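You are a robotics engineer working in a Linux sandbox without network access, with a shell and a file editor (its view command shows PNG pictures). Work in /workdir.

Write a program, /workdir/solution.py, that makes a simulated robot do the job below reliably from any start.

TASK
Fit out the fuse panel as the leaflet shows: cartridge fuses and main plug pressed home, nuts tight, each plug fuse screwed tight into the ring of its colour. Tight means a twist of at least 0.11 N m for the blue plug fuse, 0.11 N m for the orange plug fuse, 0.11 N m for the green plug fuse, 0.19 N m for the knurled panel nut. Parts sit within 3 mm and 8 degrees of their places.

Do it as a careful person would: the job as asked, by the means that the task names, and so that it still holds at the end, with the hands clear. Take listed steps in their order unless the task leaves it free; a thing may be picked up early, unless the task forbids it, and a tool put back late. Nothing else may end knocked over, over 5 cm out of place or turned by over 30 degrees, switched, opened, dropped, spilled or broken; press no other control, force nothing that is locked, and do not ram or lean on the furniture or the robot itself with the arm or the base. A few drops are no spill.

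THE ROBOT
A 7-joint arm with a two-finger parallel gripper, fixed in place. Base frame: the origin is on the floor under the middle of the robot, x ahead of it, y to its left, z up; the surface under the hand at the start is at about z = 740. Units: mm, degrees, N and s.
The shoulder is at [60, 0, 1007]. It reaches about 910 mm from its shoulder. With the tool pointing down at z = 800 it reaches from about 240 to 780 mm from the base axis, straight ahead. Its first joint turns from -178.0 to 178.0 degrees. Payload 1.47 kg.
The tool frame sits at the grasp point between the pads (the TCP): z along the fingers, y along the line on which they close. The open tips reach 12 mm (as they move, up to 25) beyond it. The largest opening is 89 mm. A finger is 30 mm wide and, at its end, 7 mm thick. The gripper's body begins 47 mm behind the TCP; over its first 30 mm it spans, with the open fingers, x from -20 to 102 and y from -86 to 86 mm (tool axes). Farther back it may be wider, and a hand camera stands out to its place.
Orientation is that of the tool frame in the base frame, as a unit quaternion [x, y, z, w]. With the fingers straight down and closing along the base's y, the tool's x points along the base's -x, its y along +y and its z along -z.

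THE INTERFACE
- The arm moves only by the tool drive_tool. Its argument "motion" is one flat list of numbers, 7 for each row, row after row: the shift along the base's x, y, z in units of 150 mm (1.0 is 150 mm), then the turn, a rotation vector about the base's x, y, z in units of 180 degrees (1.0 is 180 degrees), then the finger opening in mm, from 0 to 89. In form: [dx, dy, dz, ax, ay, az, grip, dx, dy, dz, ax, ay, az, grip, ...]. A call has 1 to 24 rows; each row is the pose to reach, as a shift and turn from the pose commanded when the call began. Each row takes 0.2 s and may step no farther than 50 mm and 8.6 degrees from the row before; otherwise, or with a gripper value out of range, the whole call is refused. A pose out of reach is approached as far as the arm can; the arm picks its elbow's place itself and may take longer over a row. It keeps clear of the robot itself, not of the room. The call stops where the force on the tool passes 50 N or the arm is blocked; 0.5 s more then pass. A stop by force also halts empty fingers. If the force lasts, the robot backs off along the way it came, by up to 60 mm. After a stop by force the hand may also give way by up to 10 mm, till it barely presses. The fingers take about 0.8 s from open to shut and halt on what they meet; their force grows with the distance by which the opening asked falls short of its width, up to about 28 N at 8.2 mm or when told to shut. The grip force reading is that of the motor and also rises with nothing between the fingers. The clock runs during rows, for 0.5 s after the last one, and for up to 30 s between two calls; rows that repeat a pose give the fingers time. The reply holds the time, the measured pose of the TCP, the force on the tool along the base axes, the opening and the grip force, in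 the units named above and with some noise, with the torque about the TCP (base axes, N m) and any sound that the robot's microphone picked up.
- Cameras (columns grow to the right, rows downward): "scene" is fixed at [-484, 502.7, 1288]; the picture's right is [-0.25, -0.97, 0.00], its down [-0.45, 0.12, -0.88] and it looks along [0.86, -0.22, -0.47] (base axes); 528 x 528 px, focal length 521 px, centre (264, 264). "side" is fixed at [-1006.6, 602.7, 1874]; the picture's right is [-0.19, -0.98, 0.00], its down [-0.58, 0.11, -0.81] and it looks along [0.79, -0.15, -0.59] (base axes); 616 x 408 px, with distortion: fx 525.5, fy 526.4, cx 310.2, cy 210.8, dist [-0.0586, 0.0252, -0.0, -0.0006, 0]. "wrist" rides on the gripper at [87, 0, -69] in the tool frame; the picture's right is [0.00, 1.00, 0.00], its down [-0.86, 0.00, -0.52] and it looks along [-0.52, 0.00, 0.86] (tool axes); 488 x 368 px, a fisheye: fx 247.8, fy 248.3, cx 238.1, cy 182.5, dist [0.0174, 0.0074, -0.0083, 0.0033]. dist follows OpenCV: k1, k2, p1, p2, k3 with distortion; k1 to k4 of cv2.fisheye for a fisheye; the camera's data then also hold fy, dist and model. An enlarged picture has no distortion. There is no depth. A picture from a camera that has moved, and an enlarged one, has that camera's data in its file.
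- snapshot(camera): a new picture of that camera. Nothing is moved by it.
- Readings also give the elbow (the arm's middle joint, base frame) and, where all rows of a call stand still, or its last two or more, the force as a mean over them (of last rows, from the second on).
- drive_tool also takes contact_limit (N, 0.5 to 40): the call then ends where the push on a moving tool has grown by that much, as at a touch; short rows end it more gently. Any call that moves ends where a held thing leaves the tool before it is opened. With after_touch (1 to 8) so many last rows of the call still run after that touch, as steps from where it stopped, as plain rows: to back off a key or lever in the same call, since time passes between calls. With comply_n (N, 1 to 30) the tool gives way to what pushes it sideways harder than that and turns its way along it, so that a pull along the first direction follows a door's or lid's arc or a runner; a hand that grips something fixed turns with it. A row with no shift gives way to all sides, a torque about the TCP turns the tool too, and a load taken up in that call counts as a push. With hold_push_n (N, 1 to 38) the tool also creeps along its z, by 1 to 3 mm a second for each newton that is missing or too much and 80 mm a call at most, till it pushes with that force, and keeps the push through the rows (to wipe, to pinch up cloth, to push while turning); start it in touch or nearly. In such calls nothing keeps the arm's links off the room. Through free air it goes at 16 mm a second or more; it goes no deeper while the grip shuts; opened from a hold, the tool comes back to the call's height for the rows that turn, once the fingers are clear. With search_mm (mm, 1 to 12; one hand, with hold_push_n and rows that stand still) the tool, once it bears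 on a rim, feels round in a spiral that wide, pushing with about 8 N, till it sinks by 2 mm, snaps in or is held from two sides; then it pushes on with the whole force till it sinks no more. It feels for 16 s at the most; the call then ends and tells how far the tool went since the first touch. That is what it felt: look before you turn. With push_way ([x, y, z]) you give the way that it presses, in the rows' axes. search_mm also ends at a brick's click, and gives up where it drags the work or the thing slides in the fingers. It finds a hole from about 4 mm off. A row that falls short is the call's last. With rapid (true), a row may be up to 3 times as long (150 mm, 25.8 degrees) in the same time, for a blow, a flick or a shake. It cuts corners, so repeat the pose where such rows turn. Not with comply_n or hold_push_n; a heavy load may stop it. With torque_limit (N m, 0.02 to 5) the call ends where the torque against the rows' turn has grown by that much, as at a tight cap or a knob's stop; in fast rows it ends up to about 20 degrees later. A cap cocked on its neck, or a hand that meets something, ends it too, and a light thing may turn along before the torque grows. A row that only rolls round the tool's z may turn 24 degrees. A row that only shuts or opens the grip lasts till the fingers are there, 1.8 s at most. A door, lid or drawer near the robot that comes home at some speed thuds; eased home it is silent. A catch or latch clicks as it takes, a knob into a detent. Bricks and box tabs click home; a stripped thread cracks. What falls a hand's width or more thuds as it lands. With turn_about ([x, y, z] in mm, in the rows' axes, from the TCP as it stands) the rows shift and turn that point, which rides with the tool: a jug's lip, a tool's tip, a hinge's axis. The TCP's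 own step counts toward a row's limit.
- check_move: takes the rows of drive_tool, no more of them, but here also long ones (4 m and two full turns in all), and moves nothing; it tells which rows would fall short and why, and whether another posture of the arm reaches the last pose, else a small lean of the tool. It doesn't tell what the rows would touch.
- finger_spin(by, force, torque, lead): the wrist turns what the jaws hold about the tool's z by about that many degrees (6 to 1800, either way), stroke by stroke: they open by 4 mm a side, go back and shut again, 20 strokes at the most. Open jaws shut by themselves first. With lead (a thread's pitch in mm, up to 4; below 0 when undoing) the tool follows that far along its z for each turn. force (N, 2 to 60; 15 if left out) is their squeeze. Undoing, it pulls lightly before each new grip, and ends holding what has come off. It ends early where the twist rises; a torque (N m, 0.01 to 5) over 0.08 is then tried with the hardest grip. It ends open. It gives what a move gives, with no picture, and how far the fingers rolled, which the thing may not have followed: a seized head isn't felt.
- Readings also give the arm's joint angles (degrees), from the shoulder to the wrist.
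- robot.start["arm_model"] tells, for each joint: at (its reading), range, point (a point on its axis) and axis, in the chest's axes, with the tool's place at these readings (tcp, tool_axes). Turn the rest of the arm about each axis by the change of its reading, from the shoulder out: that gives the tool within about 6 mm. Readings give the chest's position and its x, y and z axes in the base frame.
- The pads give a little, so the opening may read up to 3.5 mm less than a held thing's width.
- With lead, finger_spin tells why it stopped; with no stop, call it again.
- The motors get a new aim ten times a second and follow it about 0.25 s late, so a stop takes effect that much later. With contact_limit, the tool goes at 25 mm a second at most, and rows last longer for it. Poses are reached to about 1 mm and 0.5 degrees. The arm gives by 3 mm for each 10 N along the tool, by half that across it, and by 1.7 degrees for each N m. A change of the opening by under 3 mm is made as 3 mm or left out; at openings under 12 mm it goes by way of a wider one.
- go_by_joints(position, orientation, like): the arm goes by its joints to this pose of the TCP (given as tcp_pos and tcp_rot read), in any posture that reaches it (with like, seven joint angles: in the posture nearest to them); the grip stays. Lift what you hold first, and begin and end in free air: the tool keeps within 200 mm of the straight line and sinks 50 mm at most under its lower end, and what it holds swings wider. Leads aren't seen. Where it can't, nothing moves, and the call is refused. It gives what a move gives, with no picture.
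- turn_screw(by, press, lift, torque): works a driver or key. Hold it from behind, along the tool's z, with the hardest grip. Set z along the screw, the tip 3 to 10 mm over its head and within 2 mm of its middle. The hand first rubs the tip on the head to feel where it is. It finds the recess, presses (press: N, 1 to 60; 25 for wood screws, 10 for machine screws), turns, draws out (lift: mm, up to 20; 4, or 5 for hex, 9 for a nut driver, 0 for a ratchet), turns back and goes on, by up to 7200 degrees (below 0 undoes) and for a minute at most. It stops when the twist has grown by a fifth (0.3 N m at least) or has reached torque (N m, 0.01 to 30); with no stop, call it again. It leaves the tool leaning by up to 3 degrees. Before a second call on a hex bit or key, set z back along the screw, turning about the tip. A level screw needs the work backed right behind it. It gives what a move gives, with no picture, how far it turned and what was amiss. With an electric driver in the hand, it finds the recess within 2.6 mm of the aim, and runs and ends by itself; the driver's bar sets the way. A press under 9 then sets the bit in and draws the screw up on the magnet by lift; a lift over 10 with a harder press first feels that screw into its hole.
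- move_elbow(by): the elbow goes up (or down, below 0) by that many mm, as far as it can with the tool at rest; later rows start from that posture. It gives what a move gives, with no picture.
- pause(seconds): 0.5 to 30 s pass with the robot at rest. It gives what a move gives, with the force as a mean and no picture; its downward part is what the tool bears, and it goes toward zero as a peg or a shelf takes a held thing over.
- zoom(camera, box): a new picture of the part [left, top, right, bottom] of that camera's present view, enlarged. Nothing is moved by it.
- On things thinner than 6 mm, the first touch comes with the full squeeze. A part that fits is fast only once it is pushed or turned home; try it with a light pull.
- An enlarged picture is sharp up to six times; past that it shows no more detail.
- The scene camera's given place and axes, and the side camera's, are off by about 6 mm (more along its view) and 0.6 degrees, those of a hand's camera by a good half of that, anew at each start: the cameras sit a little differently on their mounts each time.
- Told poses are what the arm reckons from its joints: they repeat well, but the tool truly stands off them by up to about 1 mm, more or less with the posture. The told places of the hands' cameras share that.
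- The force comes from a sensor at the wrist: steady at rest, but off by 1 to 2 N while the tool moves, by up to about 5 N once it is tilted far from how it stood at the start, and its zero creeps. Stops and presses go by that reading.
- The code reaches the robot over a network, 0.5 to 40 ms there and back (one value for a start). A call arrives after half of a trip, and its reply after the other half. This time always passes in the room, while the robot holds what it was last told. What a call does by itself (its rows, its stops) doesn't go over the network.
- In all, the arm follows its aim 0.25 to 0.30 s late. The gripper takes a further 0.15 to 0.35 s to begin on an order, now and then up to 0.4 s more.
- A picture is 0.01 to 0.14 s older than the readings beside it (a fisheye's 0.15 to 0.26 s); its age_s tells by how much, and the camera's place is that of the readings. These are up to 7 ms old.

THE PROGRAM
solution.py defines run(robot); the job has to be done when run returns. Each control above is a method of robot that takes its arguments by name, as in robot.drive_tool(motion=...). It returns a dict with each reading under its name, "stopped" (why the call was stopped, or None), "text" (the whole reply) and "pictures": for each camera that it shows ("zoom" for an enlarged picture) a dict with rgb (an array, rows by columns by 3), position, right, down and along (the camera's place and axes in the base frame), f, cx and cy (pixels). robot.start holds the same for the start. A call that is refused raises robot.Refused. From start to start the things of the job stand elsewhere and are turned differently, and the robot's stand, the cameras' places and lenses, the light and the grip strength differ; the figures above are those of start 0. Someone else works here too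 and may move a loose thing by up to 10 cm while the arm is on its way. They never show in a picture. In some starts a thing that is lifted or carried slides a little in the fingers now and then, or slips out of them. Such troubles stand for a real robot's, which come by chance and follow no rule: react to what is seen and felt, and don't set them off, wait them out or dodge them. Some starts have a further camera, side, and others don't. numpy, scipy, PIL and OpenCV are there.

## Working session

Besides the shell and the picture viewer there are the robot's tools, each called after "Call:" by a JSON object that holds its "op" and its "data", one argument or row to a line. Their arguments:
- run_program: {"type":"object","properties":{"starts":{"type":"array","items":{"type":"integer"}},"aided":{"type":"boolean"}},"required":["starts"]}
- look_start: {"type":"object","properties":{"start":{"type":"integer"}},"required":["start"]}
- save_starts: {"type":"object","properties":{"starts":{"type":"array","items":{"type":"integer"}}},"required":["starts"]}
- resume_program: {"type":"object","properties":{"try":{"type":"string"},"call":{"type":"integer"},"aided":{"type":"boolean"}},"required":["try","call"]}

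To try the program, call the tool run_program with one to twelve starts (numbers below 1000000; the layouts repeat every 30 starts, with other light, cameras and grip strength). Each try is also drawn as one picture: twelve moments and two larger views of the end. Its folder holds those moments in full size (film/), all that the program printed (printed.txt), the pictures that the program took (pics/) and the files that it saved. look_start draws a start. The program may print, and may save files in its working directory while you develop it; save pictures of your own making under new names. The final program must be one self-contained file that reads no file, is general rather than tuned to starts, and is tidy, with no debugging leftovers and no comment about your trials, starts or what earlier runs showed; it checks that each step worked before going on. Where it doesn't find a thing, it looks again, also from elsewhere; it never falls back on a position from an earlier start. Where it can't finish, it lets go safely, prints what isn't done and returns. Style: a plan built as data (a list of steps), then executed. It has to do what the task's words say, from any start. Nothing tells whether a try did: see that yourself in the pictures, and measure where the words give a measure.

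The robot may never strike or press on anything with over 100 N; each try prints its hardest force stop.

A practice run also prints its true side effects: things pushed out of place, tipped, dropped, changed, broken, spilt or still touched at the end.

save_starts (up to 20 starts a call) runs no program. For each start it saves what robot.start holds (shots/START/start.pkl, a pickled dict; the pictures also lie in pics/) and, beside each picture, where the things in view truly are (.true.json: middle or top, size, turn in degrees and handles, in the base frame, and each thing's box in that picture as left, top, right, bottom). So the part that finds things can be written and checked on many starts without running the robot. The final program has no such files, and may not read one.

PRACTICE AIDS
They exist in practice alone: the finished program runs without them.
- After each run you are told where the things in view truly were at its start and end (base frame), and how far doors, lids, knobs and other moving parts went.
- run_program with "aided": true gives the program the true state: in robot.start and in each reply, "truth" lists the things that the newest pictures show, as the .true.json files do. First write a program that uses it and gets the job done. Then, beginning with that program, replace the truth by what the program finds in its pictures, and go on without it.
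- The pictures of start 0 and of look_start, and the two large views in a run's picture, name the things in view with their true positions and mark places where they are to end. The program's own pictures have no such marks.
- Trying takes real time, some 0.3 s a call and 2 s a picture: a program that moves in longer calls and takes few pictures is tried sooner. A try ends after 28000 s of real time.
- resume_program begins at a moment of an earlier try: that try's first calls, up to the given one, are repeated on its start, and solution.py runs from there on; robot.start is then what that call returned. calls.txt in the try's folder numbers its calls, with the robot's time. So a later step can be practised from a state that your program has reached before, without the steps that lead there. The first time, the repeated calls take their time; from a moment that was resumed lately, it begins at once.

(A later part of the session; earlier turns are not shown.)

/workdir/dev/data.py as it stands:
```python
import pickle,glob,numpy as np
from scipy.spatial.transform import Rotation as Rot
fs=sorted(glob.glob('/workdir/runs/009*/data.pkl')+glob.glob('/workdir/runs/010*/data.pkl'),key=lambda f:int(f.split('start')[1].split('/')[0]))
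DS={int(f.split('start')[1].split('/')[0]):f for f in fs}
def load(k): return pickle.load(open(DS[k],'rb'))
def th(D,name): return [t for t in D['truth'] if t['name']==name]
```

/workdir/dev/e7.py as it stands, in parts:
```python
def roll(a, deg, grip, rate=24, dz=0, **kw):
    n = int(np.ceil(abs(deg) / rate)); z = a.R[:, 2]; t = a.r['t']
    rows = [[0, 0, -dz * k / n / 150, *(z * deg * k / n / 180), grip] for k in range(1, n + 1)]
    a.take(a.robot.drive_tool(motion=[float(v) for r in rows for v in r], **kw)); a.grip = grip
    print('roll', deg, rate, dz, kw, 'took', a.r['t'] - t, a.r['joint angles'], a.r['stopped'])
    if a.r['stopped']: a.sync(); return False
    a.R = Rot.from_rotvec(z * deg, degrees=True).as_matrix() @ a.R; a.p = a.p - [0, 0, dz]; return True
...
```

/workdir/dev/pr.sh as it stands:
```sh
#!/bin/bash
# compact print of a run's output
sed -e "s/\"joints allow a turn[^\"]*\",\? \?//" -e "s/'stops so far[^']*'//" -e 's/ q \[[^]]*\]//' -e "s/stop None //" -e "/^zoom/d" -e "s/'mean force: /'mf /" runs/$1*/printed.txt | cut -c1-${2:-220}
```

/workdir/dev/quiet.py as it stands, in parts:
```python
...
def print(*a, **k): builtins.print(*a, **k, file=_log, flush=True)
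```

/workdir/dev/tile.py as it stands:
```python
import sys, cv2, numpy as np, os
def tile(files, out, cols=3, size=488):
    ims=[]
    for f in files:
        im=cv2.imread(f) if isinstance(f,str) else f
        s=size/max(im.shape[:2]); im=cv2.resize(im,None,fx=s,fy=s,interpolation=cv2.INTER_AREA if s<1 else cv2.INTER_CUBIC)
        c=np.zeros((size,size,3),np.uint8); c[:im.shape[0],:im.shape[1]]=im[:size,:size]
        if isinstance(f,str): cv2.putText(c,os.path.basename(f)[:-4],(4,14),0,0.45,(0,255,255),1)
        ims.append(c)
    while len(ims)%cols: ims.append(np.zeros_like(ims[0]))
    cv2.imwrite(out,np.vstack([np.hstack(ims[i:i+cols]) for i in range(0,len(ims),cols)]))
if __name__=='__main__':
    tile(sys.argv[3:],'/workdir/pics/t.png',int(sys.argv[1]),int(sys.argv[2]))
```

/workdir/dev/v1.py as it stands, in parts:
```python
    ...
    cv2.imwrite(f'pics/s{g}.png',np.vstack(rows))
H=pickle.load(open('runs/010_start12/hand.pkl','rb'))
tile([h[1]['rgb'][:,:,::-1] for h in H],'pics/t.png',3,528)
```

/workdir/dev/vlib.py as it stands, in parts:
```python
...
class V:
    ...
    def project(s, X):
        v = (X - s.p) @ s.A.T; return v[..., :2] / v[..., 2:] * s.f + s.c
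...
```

```bash
cd /workdir && cat > dev/v4.py <<'E'
import sys; sys.path.insert(0,'dev')
from vlib import *; from tile import tile
H=pickle.load(open('runs/010_start12/hand.pkl','rb'))
ims=[]
for k,ax in ((0,1),(1,1),(3,0)):
    r,p=H[k]; v=V(p); R=Rot.from_quat(r['tcp_rot']).as_matrix(); t=np.array(r['tcp_pos'])
    s=1.6
    a,z=np.meshgrid(np.arange(-150,150,1/s),np.arange(-380,50,1/s)); X=np.zeros(a.shape+(3,)); X[...,ax]=a; X[...,2]=z
    u=v.project(X@R.T+t).astype(np.float32); im=cv2.remap(v.rgb[:,:,::-1],u[...,0],u[...,1],cv2.INTER_CUBIC)
    for g in range(-150,150,50): cv2.line(im,(int((g+150)*s),0),(int((g+150)*s),900),(0,0,255),1); cv2.putText(im,str(g),(int((g+150)*s),12),0,.4,(255,0,0))
    for g in range(-350,50,50): cv2.line(im,(0,int((g+380)*s)),(900,int((g+380)*s)),(0,0,255),1); cv2.putText(im,str(g),(0,int((g+380)*s)),0,.4,(255,0,0))
    ims.append(im); print((v.p-t)@R, r['joint angles'])
cv2.imwrite('pics/t.png',np.hstack(ims))
E
python3 dev/v4.py
```

```text
[ 643.72  -29.52 -181.52] [55.1, -13.1, 27.2, 132.0, 7.1, 60.1, -91.7]
[ 643.72  -29.52 -181.52] [55.1, -13.1, 27.2, 132.0, 7.1, 60.1, -91.7]
[ -27.02 -643.09 -180.43] [44.2, -15.1, 37.5, 132.2, 10.9, 60.2, -4.7]
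```

View /workdir/pics/t.png

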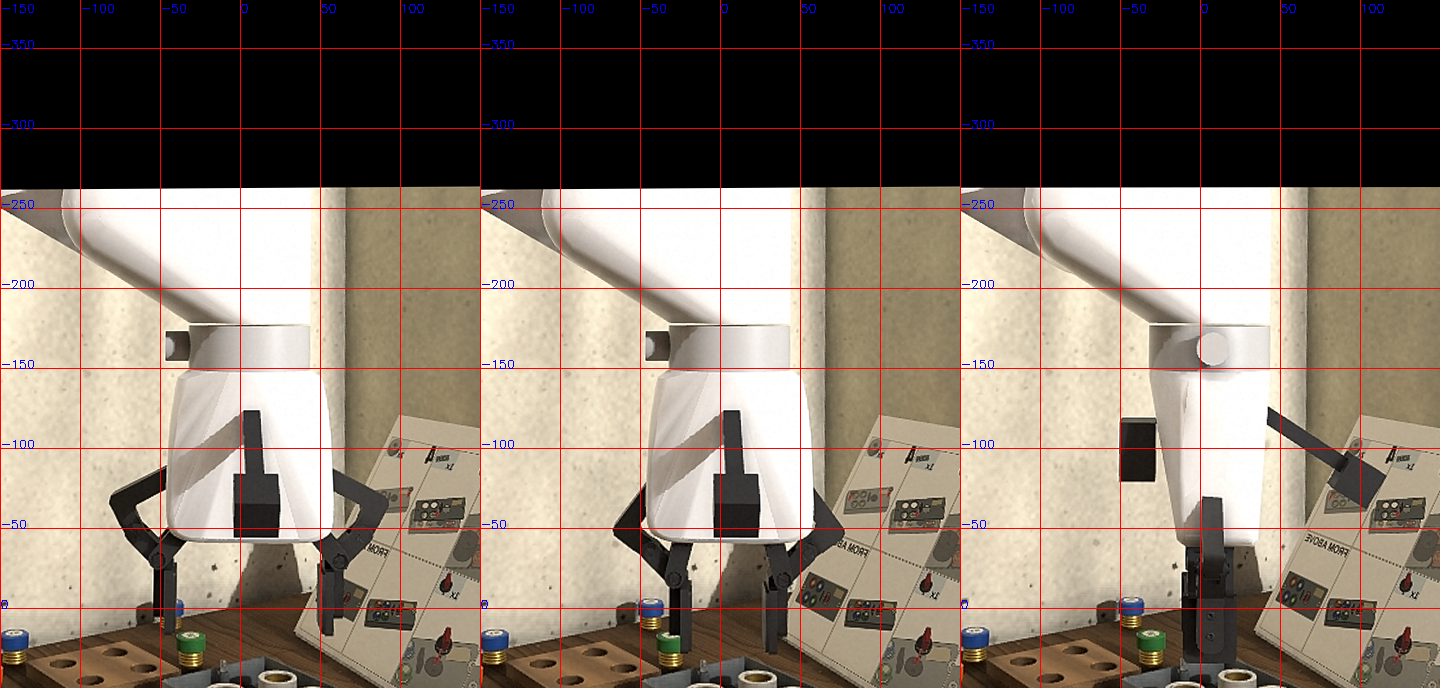

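```bash
cd /workdir && tail -n 40 dev/e4.py dev/e5.py dev/e6.py | cut -c1-230; bash dev/pr.sh 008 190 | tail -60
```

```text
==> dev/e4.py <==
def run(robot):
    t0 = time.time()
    a = Arm(robot); T = robot.start['truth']
    RP = Rz(-45.1); O = np.array([507.41, 376.3, 740]) - RP @ [62.5, 0, 0]
    W = lambda x, y, z: O + RP @ [x, y, z]
    C = thing(T, 'panel cover'); RC = Rz(C['yaw']); H = np.array(C['centre']) + RC @ [-4.3, 0, 0]
    a.move([400, 300, 1000], down(170)); a.move([H[0], H[1], 850], down(44), grip=24, hold=1); a.show()
    exact(a, [H[0], H[1], 740 + 5 + 25]); a.show()
    a.move(grip=0); a.show('grip')
    a.move(a.p + [0, 0, 70], hold=2); a.show('lift'); robot.snapshot(camera='wrist'); a.take(robot.snapshot(camera='scene')); tr(a, 'panel cover')
    c = np.array(thing(a.T, 'panel cover')['centre']); off = (c - a.pos) @ Rz(-46); print('off', off)
    exact(a, W(-4.3, 0, 80), down(44.9)); a.show('over'); a.take(robot.snapshot(camera='wrist')); tr(a, 'panel cover')
    for i in range(14):
        a.move(a.p + [0, 0, -1.5], hold=2); a.show('down')
        if a.r['contact_force'][2] > 8: break
    a.move(grip=24); a.show('open'); a.move(a.p + [0, 0, 80], hold=2); a.take(robot.snapshot(camera='wrist')); tr(a, 'panel cover')
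    print('time', time.time() - t0)
    N = np.array(thing(T, 'knurled panel nut', 1)['centre'])
    a.move(N + [0, 0, 100], down(135), grip=40); exact(a, N + [0, 0, 25 - 3]); a.move(grip=0); a.show('grip nut')
    a.move(a.p + [0, 0, 90], hold=2); a.zoom_at(a.pos + [0, 0, -22], 35)
    a.move(W(-137, 0, 100)); exact(a, W(-137, 0, 45.4 + 4.5 + 25 + 4)); a.show('over'); a.zoom_at(a.pos + [0, 0, -22], 35)
    for i in range(10):
        a.move(a.p + [0, 0, -1.5], hold=2); a.show('down')
        if a.r['contact_force'][2] > 4: break
    a.zoom_at(a.pos + [0, 0, -22], 35); a.take(robot.snapshot(camera='wrist')); tr(a, 'knurled panel nut')
    print('time', time.time() - t0)
    for i in range(4):
        a.call('finger_spin', by=360, lead=1.5, torque=.25); a.show('spin'); a.take(robot.snapshot(camera='wrist')); tr(a, 'knurled panel nut')
        print('time', time.time() - t0)

==> dev/e5.py <==
    a.take(a.robot.drive_tool(motion=[float(v) for r in rows for v in r], **kw)); a.grip = grip
    if a.r['stopped']: a.sync(); return False
    a.R = Rot.from_rotvec(z * deg, degrees=True).as_matrix() @ a.R; a.p = a.p - [0, 0, dz]; return True
def yaw(a): return np.degrees(np.arctan2(a.rot[1, 0], a.rot[0, 0]))
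def screw(a, name, wopen, n, lim, lead):
    for i in range(n):
        t = time.time()
        a.move(grip=wopen); roll(a, -(135 - yaw(a)), wopen); a.move(grip=0); a.show('grip')
        ok = roll(a, 180, 0, rate=8.5, dz=lead / 2, torque_limit=.05); a.show('stroke yaw %.1f' % yaw(a)); print(time.time() - t)
        if not ok: break
    for i in range(25):
        roll(a, 3, 0); a.call0 = a.take(a.robot.pause(seconds=.5)); print('yaw %.1f' % yaw(a), a.r['moment'], a.r['contact_force'], a.r['tcp_pos'], a.r['width'], [l for l in a.r['text'].split('\n') if 'heard' in l])
        if abs(a.r['moment'][2]) > lim: break
    a.move(grip=wopen); a.take(a.robot.snapshot(camera='wrist')); tr(a, name)
def run(robot):
    a = Arm(robot)
    RP = Rz(-45.1); O = np.array([507.41, 376.3, 740]) - RP @ [62.5, 0, 0]
    W = lambda x, y, z: O + RP @ [x, y, z]
    a.move([367.4, 518.2, 807], down(yaw(a)))
    screw(a, 'knurled panel nut', 32, 8, .3, 0)
    a.move(a.p + [0, 0, 80]); roll(a, -(135 - yaw(a)), 48)
    F = np.array([483., 122, 758])
    a.move(F + [0, 0, 130], down(135)); exact(a, F + [0, 0, 6 + 24.4]); a.move(grip=0); a.show('grip fuse')
    a.move(a.p + [0, 0, 90], hold=2); a.zoom_at(a.pos + [0, 0, -22], 35)
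    a.move(W(90, -32, 130)); exact(a, W(90, -32, 36 + 24 + 24.4 + 4)); a.show('over'); a.zoom_at(a.pos + [0, 0, -32], 45)
    for i in range(16):
        a.move(a.p + [0, 0, -2], hold=1); a.show('down')
        if a.r['contact_force'][2] > 3: break
    a.zoom_at(a.pos + [0, 0, -22], 35); a.move(grip=42); a.take(robot.snapshot(camera='wrist')); tr(a, 'blue plug fuse'); a.sync(); a.move(R=down(135))
    screw(a, 'blue plug fuse', 42, 10, .2, 3.6)
    a.move(a.p + [0, 0, 80]); roll(a, -(135 - yaw(a)), 30)
    M = np.array([97., 549, 762])
    a.move(M + [0, 0, 130], down(75)); exact(a, M + [0, 0, 5 + 25]); a.move(grip=0); a.show('grip main')
    a.move(a.p + [0, 0, 90], hold=2); a.zoom_at(a.pos + [0, 0, -25], 35); a.take(robot.snapshot(camera='wrist')); tr(a, 'main plug')
    a.move(W(-44.7, 0, 130), down(45)); exact(a, W(-44.7, 0, 36 + 27 + 25 + 4)); a.show('over'); a.zoom_at(a.pos + [0, 0, -32], 45)
    for i in range(22):
        a.move(a.p + [0, 0, -2], hold=1); a.show('down')
        if a.r['contact_force'][2] > 30: break
    a.zoom_at(a.pos + [0, 0, -22], 35); a.move(grip=30); a.move(a.p + [0, 0, 90], hold=2); a.take(robot.snapshot(camera='wrist')); tr(a, 'main plug')
    a.zoom_at(W(0, 0, 40), 150)

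==> dev/e6.py <==
def yaw(a): return np.degrees(np.arctan2(a.rot[1, 0], a.rot[0, 0]))
def run(robot):
    t0 = time.time()
    a = Arm(robot); T = robot.start['truth']; out = []; seen = {}
    C = thing(T, 'panel cover'); py = (round(C['yaw'] / 45) * 45 + 135) % 180 - 135; RP = Rz(py)
    O = np.array(C['centre']) + RP @ [-10, 175, 0]; O[2] = 740
    W = lambda x, y, z: O + RP @ [x, y, z]
    def note(r):
        for t in r.get('truth', []): seen[(t['name'], tuple(t['centre']))] = t
    note(robot.start)
    a.move(a.p + RP @ [-90, -20, 0], grip=50); a.show('retreat')
    y0 = 180 if a.r['joint angles'][6] < 0 else -180; p0 = a.p.copy(); S = W(-50, -200, 310)
    for k in (1, 2, 3): a.move(p0 + (S - p0) * k / 3, down(y0 + (py + 90 - y0) * k / 3))
    a.show('safe'); print(a.r['elbow'])
    h = np.degrees(np.arctan2(S[1], S[0] - 60))
    a.joints(S, down(py + 90), [h, 0, 0, 110, 0, 80, h - py - 90]); a.show('posture'); print(a.r['elbow'])
    for x in (-300, -50, 200):
        R = down(py + 90, 31); a.move(W(x, -20, 380) - R @ [87, 0, -69], R, grip=89, hold=1); a.show('survey')
        r = robot.snapshot(camera='wrist'); note(r); out.append(('survey', a.r, r['pictures']['wrist']))
    P = [t for t in seen.values() if t['name'] == 'fuse panel']
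    if P: O = np.array(P[0]['centre']); O[2] = 740
    def view(tag, X, yw, tilt, dist, half):
        R = down(yw, tilt); p = np.array(X) - dist * (R @ [-0.518, 0, 0.856]) - R @ [87, 0, -69]
        q = (p - O) @ RP; p = W(min(q[0], 290), min(q[1], 40), max(q[2], 130))
        a.move(p, R, hold=1)
        if 'out of reach' in a.r['text']: a.sync()
        a.show(tag); out.append((tag, a.r, a.zoom_at(X, half)))
    view('calib', W(0, 0, 30), py + 90, 31, 260, 140)
    view('calib', W(-10, 0, 30), py, 0, 240, 120)
    view('calib', W(-10, 0, 30), py + 90, 0, 240, 130)
    view('calib', W(-10, 0, 30), py + 180, 0, 240, 120)
    L = [t for t in seen.values() if t['name'] in ('cartridge fuse', 'knurled panel nut', 'main plug', 'panel cover') or 'plug fuse' in t['name']]
    L.sort(key=lambda t: (np.array(t['centre']) - O) @ RP[:, 0])
    for t in L:
        view(t['name'], t['centre'], py + 180, 0, 240, 140 if 'cover' in t['name'] else 45); out[-1] += (t,)
    pickle.dump(dict(views=out, truth=list(seen.values()), start=robot.start), open('data.pkl', 'wb'))
    print('time', t0, time.time() - t0)
yaw 57.8 [-0.07, 0.01, -0.01] [-0.1, 0.0, 0.2] [367.1, 517.7, 806.0] 23.3 []
yaw 55.0 [-0.05, -0.01, 0.01] [0.0, 0.2, 0.2] [367.1, 517.7, 806.0] 23.3 []
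yaw 51.7 [-0.05, 0.09, 0.01] [0.2, 0.5, 0.0] [367.2, 517.7, 806.0] 23.3 []
yaw 49.0 [-0.02, 0.04, -0.01] [0.1, 0.2, 0.3] [367.1, 517.8, 806.0] 23.3 []
   TRUTH [([243.0, 460.0, 755.0], -2.0, 0), ([367.0, 518.0, 786.0], 34.0, 0)]
grip fuse t 235.2 p [484.0, 122.4, 787.7] cmd [483.4 122.3 787.9] F [0.0, 0.5, 0.6] M [-0.09, -0.01, 0.0] w 32.9 27.7 | ['mf [-0.06, 0.43, 0.4]', ]
over t 242.5 p [504.4, 333.4, 828.3] cmd [503.72 333.93 828.5 ] F [0.0, 0.4, 0.1] M [-0.06, -0.01, 0.0] w 32.9 27.9 | []
down t 243.4 p [504.6, 333.3, 827.1] cmd [503.72 333.93 826.5 ] F [0.4, 0.6, 0.0] M [-0.1, 0.06, 0.0] w 32.9 27.6 | []
down t 244.4 p [504.2, 333.3, 824.6] cmd [503.72 333.93 824.5 ] F [0.3, 0.2, 0.1] M [-0.03, 0.05, -0.01] w 32.9 27.9 | []
down t 245.3 p [504.2, 333.4, 822.4] cmd [503.72 333.93 822.5 ] F [0.3, 0.4, 0.3] M [-0.06, 0.04, 0.0] w 32.9 28.2 | []
down t 246.3 p [504.4, 333.3, 820.3] cmd [503.72 333.93 820.5 ] F [0.0, 0.5, 0.0] M [-0.08, 0.0, 0.0] w 32.9 27.5 | []
down t 247.2 p [503.3, 333.7, 819.2] cmd [503.72 333.93 818.5 ] F [0.1, 0.4, 0.1] M [-0.06, 0.02, 0.0] w 32.9 28.1 | []
down t 248.2 p [503.7, 333.8, 816.9] cmd [503.72 333.93 816.5 ] F [0.5, 0.5, -0.1] M [-0.04, 0.0, 0.0] w 32.9 27.5 | []
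down t 249.2 p [503.8, 333.7, 814.8] cmd [503.72 333.93 814.5 ] F [0.2, 0.7, -0.2] M [-0.1, 0.01, 0.0] w 32.9 27.7 | []
down t 250.1 p [503.7, 333.8, 812.7] cmd [503.72 333.93 812.5 ] F [0.2, 0.5, 0.2] M [-0.07, 0.0, 0.0] w 32.9 27.9 | []
down t 251.1 p [503.9, 333.7, 810.5] cmd [503.72 333.93 810.5 ] F [0.3, 0.8, -0.2] M [-0.07, -0.01, 0.0] w 32.9 28.0 | []
down t 252.0 p [504.2, 333.9, 809.6] cmd [503.72 333.93 808.5 ] F [-0.6, -0.4, 2.6] M [-0.11, 0.06, 0.0] w 32.9 28.4 | []
down t 252.9 p [504.2, 333.9, 809.6] cmd [503.72 333.93 806.5 ] F [-1.8, -1.3, 6.1] M [-0.15, 0.14, 0.0] w 32.9 27.9 | []
   TRUTH [([504.0, 334.0, 780.0], -38.0, 0), ([640.0, 68.0, 758.0], 43.0, 0)]
grip t 258.5 p [504.2, 334.0, 806.8] cmd [504.1 333.9 809.6] F [0.2, 0.1, 0.7] M [-0.12, 0.05, 0.0] w 32.9 27.8 | ['mf [-0.03, 0.38, 0.56]', ]
stroke yaw -44.8 t 267.1 p [503.7, 334.3, 805.0] cmd [504.1 333.9 807.8] F [-1.0, 1.2, 0.1] M [-0.08, -0.01, -0.01] w 32.9 27.6 | []
28.019805908203125
grip t 271.9 p [504.0, 334.2, 805.3] cmd [504.1 333.9 807.8] F [-0.1, 0.0, 0.6] M [-0.06, 0.03, -0.01] w 32.9 28.0 | ['mf [0.04, 0.29, 0.51]', ]
stroke yaw -45.0 t 280.4 p [503.9, 334.2, 803.6] cmd [504.1 333.9 806. ] F [-0.3, 0.0, 3.2] M [-0.03, 0.0, 0.02] w 32.9 27.3 | []
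26.317521333694458
grip t 285.3 p [504.3, 333.7, 803.4] cmd [504.1 333.9 806. ] F [0.2, 0.8, 0.3] M [-0.07, 0.01, -0.01] w 32.9 28.3 | ['mf [0.13, 0.51, 0.21]', ]
stroke yaw -17.0 t 291.4 p [503.3, 334.2, 801.8] cmd [503.3 334.2 801.8] F [-1.3, 0.5, 0.1] M [-0.06, -0.01, -0.03] w 32.9 28.0 stop stopped in row 21: the torque grew by the amount asked; t
22.318145990371704
yaw -19.7 [-0.01, 0.01, 0.03] [-0.2, 0.2, 0.1] [503.3, 334.2, 801.8] 32.9 []
yaw -22.8 [-0.06, -0.05, 0.06] [-0.3, 0.4, 0.2] [503.3, 334.3, 801.8] 32.9 []
yaw -25.4 [-0.07, 0.0, 0.1] [0.2, 0.5, 0.1] [503.3, 334.3, 801.7] 32.9 []
yaw -28.6 [-0.04, 0.04, 0.14] [0.5, 0.4, 0.0] [503.3, 334.3, 801.7] 32.9 []
yaw -31.6 [-0.1, -0.12, 0.15] [-0.1, 0.2, 0.1] [503.4, 334.4, 801.7] 32.9 []
yaw -34.4 [-0.04, -0.04, 0.17] [-0.1, 0.3, -0.1] [503.4, 334.4, 801.7] 32.9 []
yaw -37.6 [-0.02, -0.07, 0.19] [-0.2, 0.2, 0.0] [503.4, 334.5, 801.7] 32.9 []
yaw -40.2 [-0.09, -0.05, 0.25] [0.1, 0.5, -0.1] [503.4, 334.5, 801.7] 32.6 []
   TRUTH [([504.0, 334.0, 775.0], 148.0, 0), ([640.0, 68.0, 758.0], 43.0, 0)]
grip main t 318.3 p [97.8, 548.4, 791.4] cmd [ 97.3 548.7 791.3] F [0.1, 0.3, 0.1] M [-0.04, 0.01, 0.0] w 11.8 27.7 | ['mf [0.04, 0.13, 0.1]', ]
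   TRUTH [([97.0, 549.0, 852.0], 166.0, 1)]
over t 326.0 p [430.7, 451.6, 832.6] cmd [431.16 452.24 832.2 ] F [-0.1, 0.1, -0.4] M [0.0, -0.02, -0.01] w 11.8 28.1 | []
down t 327.0 p [430.9, 451.6, 830.1] cmd [431.16 452.24 830.2 ] F [0.0, 0.3, -0.3] M [-0.04, 0.0, 0.0] w 11.8 28.2 | []
down t 327.9 p [430.6, 451.7, 828.2] cmd [431.16 452.24 828.2 ] F [-0.2, 0.3, -0.2] M [-0.04, -0.03, 0.0] w 11.8 27.9 | []
down t 328.9 p [431.5, 452.0, 826.3] cmd [431.16 452.24 826.2 ] F [0.5, 0.6, -0.1] M [-0.04, -0.04, 0.01] w 11.8 28.0 | []
down t 329.9 p [431.6, 452.0, 825.2] cmd [431.16 452.24 824.2 ] F [0.2, 0.2, 2.6] M [-0.07, -0.02, -0.05] w 11.8 28.1 | []
down t 330.8 p [431.5, 452.1, 824.0] cmd [431.16 452.24 822.2 ] F [0.4, -0.6, 4.1] M [-0.08, -0.08, -0.07] w 11.8 28.1 | []
down t 331.8 p [431.8, 452.3, 823.2] cmd [431.16 452.24 820.2 ] F [-0.2, -1.3, 5.6] M [-0.13, -0.07, -0.07] w 11.8 27.5 | []
down t 332.7 p [431.8, 452.4, 820.8] cmd [431.16 452.24 818.2 ] F [0.4, -1.1, 4.9] M [-0.12, 0.0, -0.12] w 11.8 28.0 | []
down t 333.7 p [431.8, 452.5, 820.7] cmd [431.16 452.24 816.2 ] F [-0.4, -2.3, 7.4] M [-0.15, 0.04, -0.12] w 11.8 27.4 | []
down t 334.6 p [431.8, 452.3, 820.1] cmd [431.16 452.24 814.2 ] F [-0.7, -1.7, 9.0] M [-0.16, 0.01, -0.14] w 11.8 27.6 | []
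down t 335.6 p [431.8, 452.5, 819.4] cmd [431.16 452.24 812.2 ] F [-1.4, -3.1, 11.3] M [-0.17, 0.09, -0.14] w 11.8 28.4 | []
down t 336.5 p [431.9, 452.7, 818.9] cmd [431.16 452.24 810.2 ] F [-2.8, -5.5, 14.7] M [-0.28, 0.13, -0.12] w 11.8 28.1 | []
down t 337.5 p [431.8, 452.6, 818.3] cmd [431.16 452.24 808.2 ] F [-2.7, -5.0, 16.1] M [-0.26, 0.16, -0.13] w 11.8 28.6 | []
down t 338.4 p [431.6, 452.5, 814.3] cmd [431.16 452.24 806.2 ] F [-1.9, -2.9, 13.1] M [-0.26, 0.06, -0.13] w 11.8 28.0 | ['heard: snap']
down t 339.4 p [431.6, 452.6, 814.2] cmd [431.16 452.24 804.2 ] F [-2.7, -4.2, 16.6] M [-0.37, 0.15, -0.13] w 11.8 27.7 | []
down t 340.3 p [431.7, 452.6, 814.2] cmd [431.16 452.24 802.2 ] F [-3.9, -5.8, 19.9] M [-0.43, 0.2, -0.12] w 11.8 27.3 | []
down t 341.3 p [431.7, 452.6, 814.2] cmd [431.16 452.24 800.2 ] F [-5.2, -7.7, 23.4] M [-0.44, 0.26, -0.13] w 11.8 28.7 | []
down t 342.2 p [431.7, 452.6, 814.2] cmd [431.16 452.24 798.2 ] F [-6.6, -9.3, 26.7] M [-0.46, 0.26, -0.12] w 11.8 28.0 | []
down t 343.2 p [431.7, 452.6, 814.1] cmd [431.16 452.24 796.2 ] F [-7.8, -10.8, 30.0] M [-0.45, 0.27, -0.13] w 11.8 27.7 | []
down t 344.1 p [431.7, 452.7, 814.0] cmd [431.16 452.24 794.2 ] F [-8.9, -12.5, 33.1] M [-0.4, 0.24, -0.13] w 11.8 28.0 | []
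   TRUTH [([432.0, 453.0, 785.0], 135.0, 0)]
```

```bash
cd /workdir
python3 - <<'E'
import sys; sys.path.insert(0,'dev')
from data import *; from tile import tile
ims=[]
for k in (2,11):
    D=load(k)
    ims+=[v[2]['rgb'][:,:,::-1] for v in D['views'] if v[0]=='calib'][:2]+[v[2]['rgb'][:,:,::-1] for v in D['views'] if 'cover' in v[0]]
tile(ims,'pics/t.png',3,540)
E
```

```text
(no output)
```

View /workdir/pics/t.png

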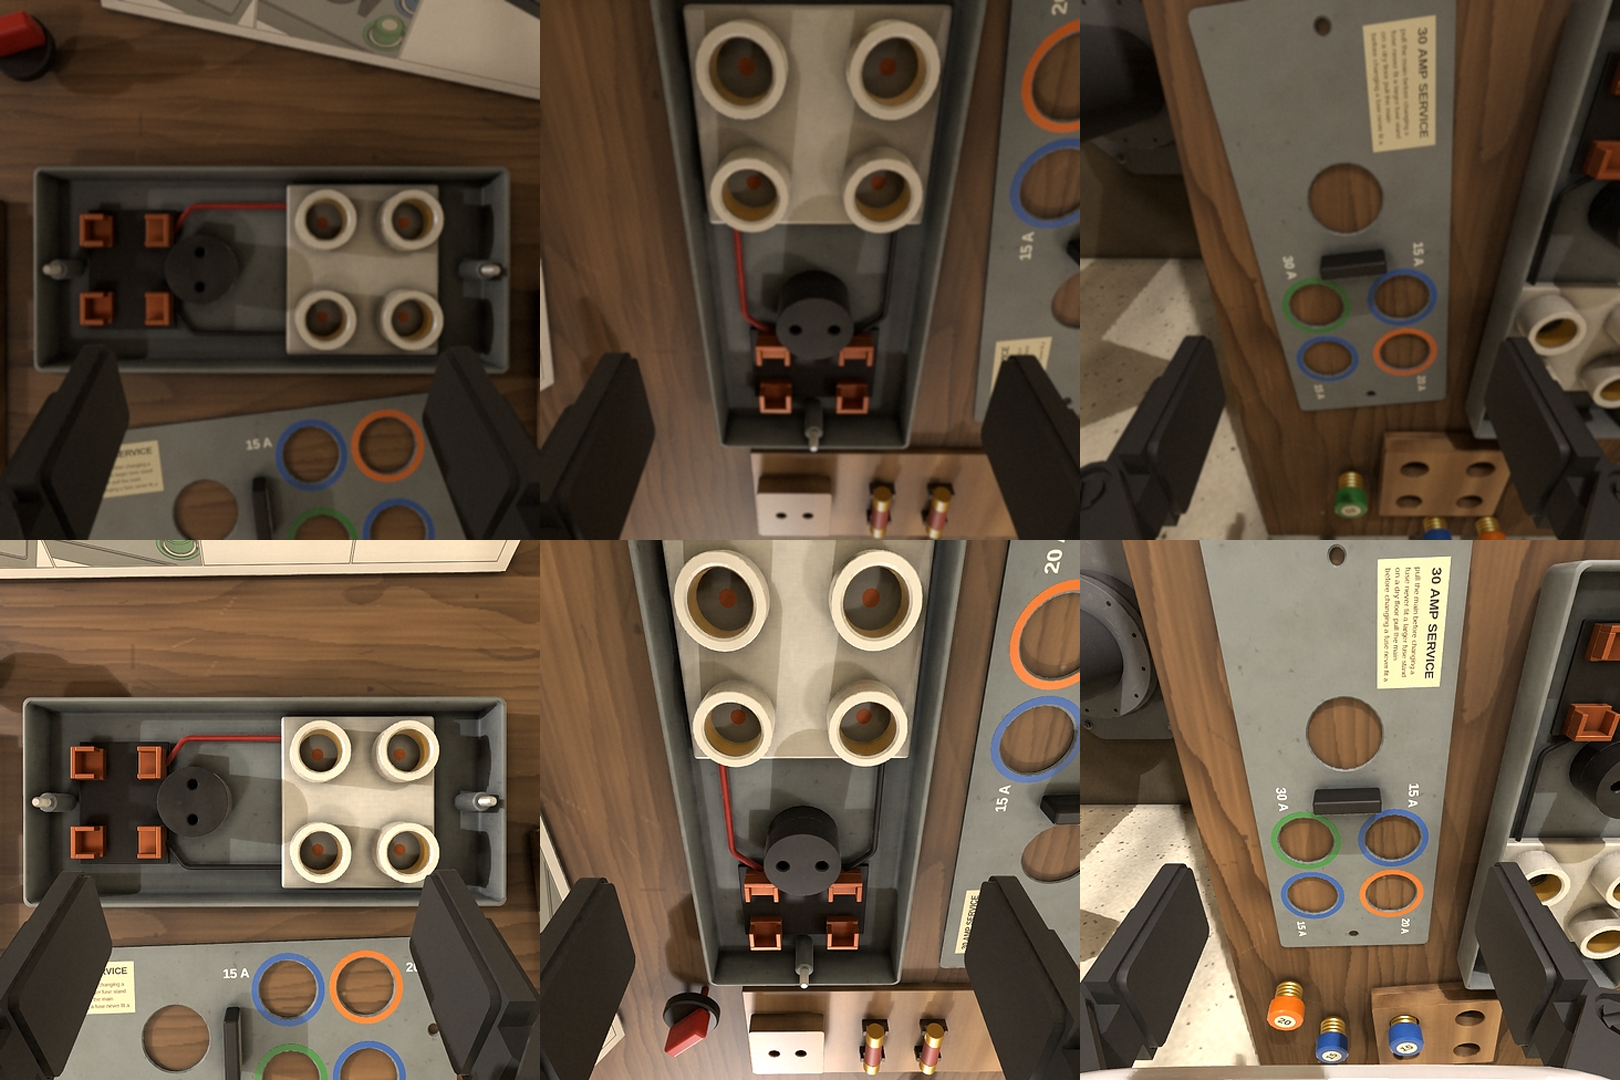

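```bash
cd /workdir && mkdir -p src && python3 - <<'E'
import pickle,numpy as np
from scipy.spatial.transform import Rotation as Rot
np.set_printoptions(precision=1,suppress=True,linewidth=200)
for k in range(20):
    s=pickle.load(open(f'shots/{k}/start.pkl','rb')); R=Rot.from_quat(s['tcp_rot']).as_matrix(); w=s['pictures']['wrist']; c=s['pictures']['scene']
    print(k,np.array(s['tcp_pos']),(w['position']-s['tcp_pos'])@R,(w['along']@R*100),w['f'],w['cx'],w['cy'],w['rgb'].shape[:2],w['model'],'|',c['position'],c['f'],c.get('model'),np.array(s['joint angles']).round(),np.array(s['chest position']).round())
E
cat > src/a_geometry.py <<'E'
"""Fit out the fuse panel: cartridge fuses, cover, nuts, plug fuses, main plug.

Lengths are in mm and angles in degrees. A pose is a 4 x 4 matrix in the base frame.
"""
import itertools
from dataclasses import dataclass, field

import cv2
import numpy as np
from scipy.ndimage import map_coordinates
from scipy.spatial.transform import Rotation

BENCH = 740.0
UP = np.array([0.0, 0.0, 1.0])


class Trouble(Exception):
    """An attempt did not work out."""


# ---------------------------------------------------------------- geometry

def frame(at=(0, 0, 0), axes=None):
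    pose = np.eye(4)
    pose[:3, 3] = at
    if axes is not None:
        pose[:3, :3] = axes
    return pose


def shift(x=0.0, y=0.0, z=0.0):
    return frame((x, y, z))


def spin(x=0.0, y=0.0, z=0.0):
    """The turn by this rotation vector."""
    return frame(axes=cv2.Rodrigues(np.radians([x, y, z]))[0])


def nudge(six):
    return shift(*six[:3]) @ spin(*six[3:])


def inverse(pose):
    return frame(-pose[:3, 3] @ pose[:3, :3], pose[:3, :3].T)


def carry(pose, points):
    return np.asarray(points, float) @ pose[:3, :3].T + pose[:3, 3]


def turned(pose, turn):
    """The pose after a turn, given in base axes, about its own origin."""
    return frame(pose[:3, 3], turn[:3, :3] @ pose[:3, :3])


def turn_between(old, new):
    return Rotation.from_matrix(new[:3, :3] @ old[:3, :3].T).as_rotvec(degrees=True)


def unit(vector):
    return vector / np.maximum(np.linalg.norm(vector, axis=-1, keepdims=True), 1e-9)


def angle(a, b):
    return np.degrees(np.arccos(np.clip(np.sum(unit(a) * unit(b), axis=-1), -1, 1)))


def swing(a, b):
    """The shortest turn that takes direction a to direction b."""
    return spin(*unit(np.cross(a, b)) * angle(a, b))


def bearing(vector):
    return np.degrees(np.arctan2(vector[1], vector[0]))


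def wrap(degrees):
    return (degrees + 180) % 360 - 180


def apart(a, b):
    return np.linalg.norm(a[:3, 3] - b[:3, 3])


def ramp(value, low, high):
    return np.clip((value - low) / (high - low), 0, 1)
E
```

```text
0 [ 410.1  260.5 1086.5] [ 87.1   0.1 -69.7] [-51.8  -0.   85.5] 247.8 238.1 182.5 (368, 488) fisheye | [-484.   502.7 1288. ] 520.9 None [  36.   -8.    0.  106.    0.   82. -143.] [   0.   -0. 1007.]
1 [ 464.3 -264.4  987.7] [ 86.5   0.1 -69.7] [-51.7   0.1  85.6] 247.8 238.1 182.5 (368, 488) fisheye | [  -7.8  603.3 1259.6] 505.7 None [-26.   2.  -8. 112.   0.  67. 147.] [   0.    0. 1007.]
2 [ 462.7    7.2 1054.8] [ 87.    0.2 -69.9] [-51.7  -0.1  85.6] 247.8 238.1 182.5 (368, 488) fisheye | [-436.9  526.2 1194.5] 651.8 None [  88.  -47.  -60.  115.  -39.   92. -144.] [   0.   -0. 1007.]
3 [ 195.2  365.7 1088.6] [ 86.7   0.4 -69.7] [-51.6   0.1  85.6] 247.8 238.1 182.5 (368, 488) fisheye | [-341.3  704.  1136.6] 469.1 None [  68.  -17.    2.  114.    0.   83. -111.] [   0.    0. 1007.]
4 [ 532.7  -36.8 1008.3] [ 86.3  -0.3 -69.5] [-51.6  -0.1  85.6] 247.8 238.1 182.5 (368, 488) fisheye | [-339.8  705.  1278.8] 548.7 None [-109.  -51.   75.  107.   49.   91.  139.] [   0.   -0. 1007.]
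5 [ -12.8  446.7 1090.1] [ 87.2  -0.1 -69.5] [-51.8   0.1  85.5] 247.8 238.1 182.5 (368, 488) fisheye | [-611.2  311.9 1101.6] 572.3 None [ 99.  -5.   0. 102.   0.  83. -81.] [  -0.   -0. 1007.]
6 [ 508.8   -9.  1017.1] [ 87.1   0.2 -69.2] [-51.8   0.1  85.5] 247.8 238.1 182.5 (368, 488) fisheye | [ 168.2  928.3 1229.7] 569.7 None [  90.  -36.  -73.  112.  -35.   82. -153.] [   0.   -0. 1007.]
7 [ 354.   103.8 1092.9] [ 86.5  -0.3 -69.9] [-51.9   0.1  85.5] 247.8 238.1 182.5 (368, 488) fisheye | [-244.4  313.5 1190.3] 569.6 None [  66.  -40.  -31.  125.  -19.   91. -139.] [  -0.    0. 1007.]
8 [ 292.2  254.  1005.3] [ 86.3   0.3 -69.4] [-51.7   0.1  85.6] 247.8 238.1 182.5 (368, 488) fisheye | [-140.4  952.5 1191.9] 552.7 None [  49.  -26.   -1.  135.   -1.   70. -132.] [   0.   -0. 1007.]
9 [ 215.9  423.6 1034.9] [ 86.5   0.3 -69.9] [-51.7   0.1  85.6] 247.8 238.1 182.5 (368, 488) fisheye | [-772.4  820.6 1262.4] 725.3 None [  68.   -5.    2.  112.    0.   74. -110.] [   0.   -0. 1007.]
10 [ 275.7  331.9 1006.5] [ 86.6   0.  -69.6] [-51.6   0.   85.7] 247.8 238.1 182.5 (368, 488) fisheye | [-669.9  795.7 1427.8] 725.3 None [  57.  -16.    0.  126.    0.   69. -123.] [  -0.   -0. 1007.]
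11 [ 427.7   84.5 1021.1] [ 87.9  -0.1 -69.3] [-51.7  -0.1  85.6] 247.8 238.1 182.5 (368, 488) fisheye | [-370.6  863.3 1075.5] 508.6 None [  87.  -43.  -56.  125.  -34.   84. -136.] [  -0.   -0. 1007.]
12 [  29.6  372.  1073.5] [ 86.9   0.3 -69.5] [-51.7  -0.   85.6] 247.8 238.1 182.5 (368, 488) fisheye | [-536.8  484.4 1133.5] 529.0 None [ 94. -20.   0. 120.   0.  81. -85.] [   0.    0. 1007.]
13 [ 453.2  281.7 1001.2] [ 86.9  -0.  -69.6] [-51.7   0.   85.6] 247.8 238.1 182.5 (368, 488) fisheye | [-417.2  780.6 1233.3] 651.0 None [  31.    2.    5.  110.   -0.   69. -144.] [   0.   -0. 1007.]
14 [ 433.3  311.7 1012.7] [ 86.9   0.2 -69.7] [-51.7  -0.1  85.6] 247.8 238.1 182.5 (368, 488) fisheye | [-464.4  609.5 1267.8] 523.3 None [  37.    2.    3.  107.   -0.   71. -140.] [  -0.   -0. 1007.]
15 [  33.5  431.1 1090.5] [ 86.7   0.3 -69.8] [-51.7  -0.2  85.6] 247.8 238.1 182.5 (368, 488) fisheye | [-456.5  450.8 1266.8] 494.6 None [ 93.  -9.   0. 106.   0.  83. -86.] [  -0.   -0. 1007.]
16 [ 391.6   12.1 1084.2] [ 86.9   0.3 -69.5] [-51.7  -0.1  85.6] 247.8 238.1 182.5 (368, 488) fisheye | [-283.6  630.  1251.7] 546.7 None [  56.  -39.  -37.  123.  -22.   90. -154.] [  -0.   -0. 1007.]
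17 [ 456.8  -73.7 1016. ] [ 86.6   0.2 -69.8] [-51.6   0.   85.6] 247.8 238.1 182.5 (368, 488) fisheye | [-527.9 1083.1 1276.5] 725.3 None [-96. -48.  63. 120.  41.  87. 134.] [  -0.    0. 1007.]
18 [ 186.8  401.3 1024.5] [ 86.7   0.3 -69.8] [-51.6  -0.   85.7] 247.8 238.1 182.5 (368, 488) fisheye | [-257.6  990.4 1193. ] 516.6 None [  72.  -11.    0.  119.   -0.   72. -108.] [   0.    0. 1007.]
19 [ 143.6  417.  1013.6] [ 87.1   0.1 -69.8] [-51.7  -0.1  85.6] 247.8 238.1 182.5 (368, 488) fisheye | [-499.3  774.9 1114.1] 555.6 None [  78.  -10.    1.  120.    0.   70. -102.] [   0.   -0. 1007.]
```

```bash
cd /workdir && python3 - <<'E'
import sys; sys.path.insert(0,'dev')
from data import *
np.set_printoptions(precision=2,suppress=True,linewidth=200)
for k in (11,4):
  D=load(k)
  for v in D['views'][:12]:
    s,w=v[1],v[2]; R=Rot.from_quat(s['tcp_rot']).as_matrix()
    print(v[0][:6],(w['position']-s['tcp_pos'])@R,(w['along']@R*100),(w['right']@R*100),w['f'],w['cx'],w['cy'],w.get('age_s'))
print(s['tcp_rot'],w['along'],w['position'],s['text'])
E
```

```text
survey [ 87.16  -0.05 -69.61] [-51.65   0.1   85.63] [  0.13 100.01  -0.04] 247.8 238.1 182.5 0.184
survey [ 87.39  -0.2  -69.51] [-51.76   0.14  85.56] [  0.11 100.    -0.1 ] 247.8 238.1 182.5 0.17
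survey [ 87.47  -0.24 -69.42] [-51.83   0.1   85.52] [  0.16 100.    -0.01] 247.8 238.1 182.5 0.167
calib [ 87.23  -0.27 -69.37] [-51.74   0.31  85.58] [  0.18 100.    -0.26] 367.9 245.2 243.8 0.18
calib [ 87.16   0.15 -69.49] [-51.46   0.07  85.74] [  0.16 100.01   0.01] 406.6 245.3 243.8 0.2
calib [ 87.16  -0.3  -69.46] [-51.7    0.16  85.6 ] [  0.08 100.    -0.14] 347.4 240.7 259.2 0.196
calib [ 87.59  -0.14 -69.23] [-51.82  -0.05  85.53] [  0.06 100.     0.08] 411.4 245.2 243.8 0.182
knurle [ 87.56  -0.33 -69.47] [-51.73   0.09  85.58] [  0.14 100.    -0.02] 1272.4 238.9 243.8 0.195
cartri [ 87.68  -0.56 -69.2 ] [-51.78  -0.07  85.55] [  0.07 100.     0.12] 1274.1 244.1 249.4 0.192
cartri [ 87.61  -0.06 -68.9 ] [-51.86  -0.07  85.5 ] [  0.06 100.     0.11] 1270.7 241.5 246.7 0.188
knurle [ 87.82  -0.27 -69.2 ] [-51.86   0.01  85.5 ] [  0.06 100.01   0.03] 1270.7 241.5 243.8 0.185
main p [ 87.93  -0.18 -69.54] [-51.86   0.01  85.51] [  0.1  100.     0.04] 1137.8 -309.9 211.5 0.198
survey [ 86.98   0.27 -69.75] [-51.78  -0.1   85.55] [ -0.1  100.     0.06] 247.8 238.1 182.5 0.216
survey [ 87.24   0.36 -69.71] [-51.85  -0.06  85.51] [ -0.18 100.    -0.03] 247.8 238.1 182.5 0.208
survey [ 87.04   0.16 -69.24] [-51.88  -0.05  85.49] [ -0.1  100.    -0.01] 247.8 238.1 182.5 0.223
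calib [ 86.93   0.39 -69.34] [-51.82  -0.19  85.53] [-0.18 99.99  0.11] 367.8 240.7 243.8 0.205
calib [ 86.55  -0.27 -70.  ] [-51.7    0.03  85.6 ] [ -0.06 100.    -0.08] 408.8 244.0 242.6 0.217
calib [ 86.83   0.11 -69.39] [-51.92  -0.12  85.47] [ -0.01 100.     0.12] 364.4 241.7 243.8 0.197
calib [ 86.19   0.32 -69.94] [-51.7   -0.16  85.6 ] [  0.07 100.     0.23] 410.0 242.9 242.6 0.219
knurle [ 86.54   0.53 -69.54] [-51.69  -0.21  85.6 ] [ -0.06 100.     0.21] 1270.7 241.5 243.8 0.198
knurle [ 86.68   0.13 -69.35] [-51.8   -0.13  85.53] [ -0.06 100.     0.12] 1270.7 241.5 243.8 0.214
main p [ 86.4    0.24 -69.64] [-51.71  -0.3   85.59] [ -0.06 100.     0.31] 1245.6 2.7 246.4 0.198
cartri [ 86.54  -0.04 -69.44] [-51.67  -0.15  85.61] [ -0.01 100.     0.17] 1270.7 241.5 243.8 0.214
cartri [ 86.4    0.24 -69.64] [-51.71  -0.23  85.59] [ -0.04 100.     0.23] 1270.7 241.5 243.8 0.208
[0.384, 0.923, 0.0, -0.001] [ 0.36 -0.37 -0.86] [154.9 554.3 967.2] t: 41.6
tcp_pos: [215.5, 492.9, 897.4]
tcp_rot: [0.384, 0.923, 0.0, -0.001]
contact_force: [0.0, 0.1, 0.0]
moment: [0.0, 0.0, 0.0]
width: 88.8
grasp_force: 0.1
joint angles: [50.7, 14.2, 23.3, 112.4, -6.6, 54.8, -57.7]
elbow: [118.9, 105.0, 1278.9]
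joints allow a turn about the tool's z of: [240.0, -120.0]
chest position: [0.1, -0.1, 1007.0]
chest axes: [[1.0, 0.0, 0.0], [0.0, 1.0, 0.0], [0.0, 0.0, 1.0]]
```

```bash
cd /workdir && cat > dev/c1.py <<'E'
import sys; sys.path.insert(0,'dev')
from data import *; import cv2
from tile import tile
# colour statistics: chroma histograms of close-ups, shifted by the bench's median chroma
H=np.zeros((500,700,3),np.float32); N=np.zeros((500,700)); H2=np.zeros((500,700,3),np.float32); N2=np.zeros((500,700))
for k in DS:
    D=load(k); s=D['views'][0][2]['rgb'][20:200,170:240].reshape(-1,3).astype(float); b=np.median(np.log(s+6),0)
    s2=D['views'][2][2]['rgb'][20:150,250:340].reshape(-1,3).astype(float); b2=np.median(np.log(s2+6),0)
    w=D['views'][1][2]['rgb'][-8:,200:280].reshape(-1,3).astype(float); w=np.median(np.log(w+6),0)
    print(k,np.exp(b).round()-6,(b-b[1])[[0,2]].round(2),np.exp(b2).round()-6,(b2-b2[1])[[0,2]].round(2),'hand',np.exp(w).round()-6,(w-w[1])[[0,2]].round(2))
    for v in D['views'][3:]:
        im=cv2.GaussianBlur(v[2]['rgb'].astype(np.float32),(0,0),1.5)[::2,::2].reshape(-1,3); L=np.log(im+6)-b
        u=L[:,0]-L[:,1]; vv=L[:,2]-L[:,1]; l=L.mean(1)
        i=np.clip((250-vv*160).astype(int),0,499); j=np.clip((350+u*230).astype(int),0,699)
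        np.add.at(H,(i,j),im[:,::-1]); np.add.at(N,(i,j),1)
        i=np.clip((250-l*110).astype(int),0,499); j=np.clip((350+(u-vv)*170).astype(int),0,699)
        np.add.at(H2,(i,j),im[:,::-1]); np.add.at(N2,(i,j),1)
out=[]
for H,N,sx,sy in((H,N,230,160),(H2,N2,170,110)):
    a=np.clip(np.log1p(N)/5,0,1)[...,None]; im=(H/np.maximum(N,1)[...,None]*a+255*(1-a)).astype(np.uint8)
    for g in np.arange(-2,2.01,.5):
        cv2.line(im,(int(350+g*sx),0),(int(350+g*sx),499),(200,200,0),1); cv2.line(im,(0,int(250-g*sy)),(699,int(250-g*sy)),(200,200,0),1)
        cv2.putText(im,str(g),(int(350+g*sx),12),0,.4,(0,0,0)); cv2.putText(im,str(g),(0,int(250-g*sy)),0,.4,(0,0,0))
    out.append(im)
cv2.imwrite('pics/t.png',np.hstack(out))
E
python3 dev/c1.py
```

```text
0 [97. 71. 46.] [ 0.29 -0.39] [82. 60. 36.] [ 0.29 -0.45] hand [186. 177. 152.] [ 0.05 -0.15]
1 [96. 67. 44.] [ 0.33 -0.38] [74. 52. 31.] [ 0.32 -0.45] hand [187. 172. 151.] [ 0.08 -0.13]
2 [78. 53. 33.] [ 0.35 -0.41] [72. 55. 46.] [ 0.25 -0.16] hand [144. 129. 110.] [ 0.11 -0.15]
4 [106.  73.  46.] [ 0.35 -0.42] [68. 46. 25.] [ 0.35 -0.52] hand [80. 67. 52.] [ 0.16 -0.23]
6 [106.  77.  50.] [ 0.3  -0.39] [78. 56. 34.] [ 0.3  -0.44] hand [148. 134. 109.] [ 0.1 -0.2]
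7 [102.  69.  43.] [ 0.36 -0.43] [68. 45. 25.] [ 0.37 -0.5 ] hand [166. 146. 122.] [ 0.12 -0.17]
8 [97. 66. 41.] [ 0.36 -0.43] [56. 37. 19.] [ 0.37 -0.54] hand [172. 151. 127.] [ 0.13 -0.17]
9 [114.  78.  49.] [ 0.36 -0.42] [83. 56. 31.] [ 0.36 -0.52] hand [223. 200. 169.] [ 0.11 -0.16]
10 [119.  85.  55.] [ 0.32 -0.4 ] [76. 54. 31.] [ 0.31 -0.48] hand [49. 43. 36.] [ 0.12 -0.15]
11 [117.  84.  57.] [ 0.31 -0.36] [81. 57. 35.] [ 0.32 -0.43] hand [208. 192. 171.] [ 0.08 -0.11]
12 [92. 68. 47.] [ 0.28 -0.33] [68. 50. 31.] [ 0.28 -0.41] hand [151. 142. 127.] [ 0.06 -0.11]
13 [113.  84.  58.] [ 0.28 -0.34] [78. 62. 41.] [ 0.21 -0.37] hand [195. 188. 168.] [ 0.04 -0.11]
14 [84. 66. 46.] [ 0.22 -0.33] [52. 40. 24.] [ 0.23 -0.43] hand [174. 173. 159.] [ 0.01 -0.08]
15 [104.  74.  46.] [ 0.32 -0.43] [68. 48. 27.] [ 0.32 -0.49] hand [177. 161. 135.] [ 0.09 -0.17]
16 [108.  79.  51.] [ 0.29 -0.4 ] [80. 57. 34.] [ 0.31 -0.45] hand [189. 177. 153.] [ 0.06 -0.14]
17 [104.  73.  46.] [ 0.33 -0.42] [58. 46. 26.] [ 0.21 -0.49] hand [182. 166. 140.] [ 0.09 -0.16]
```

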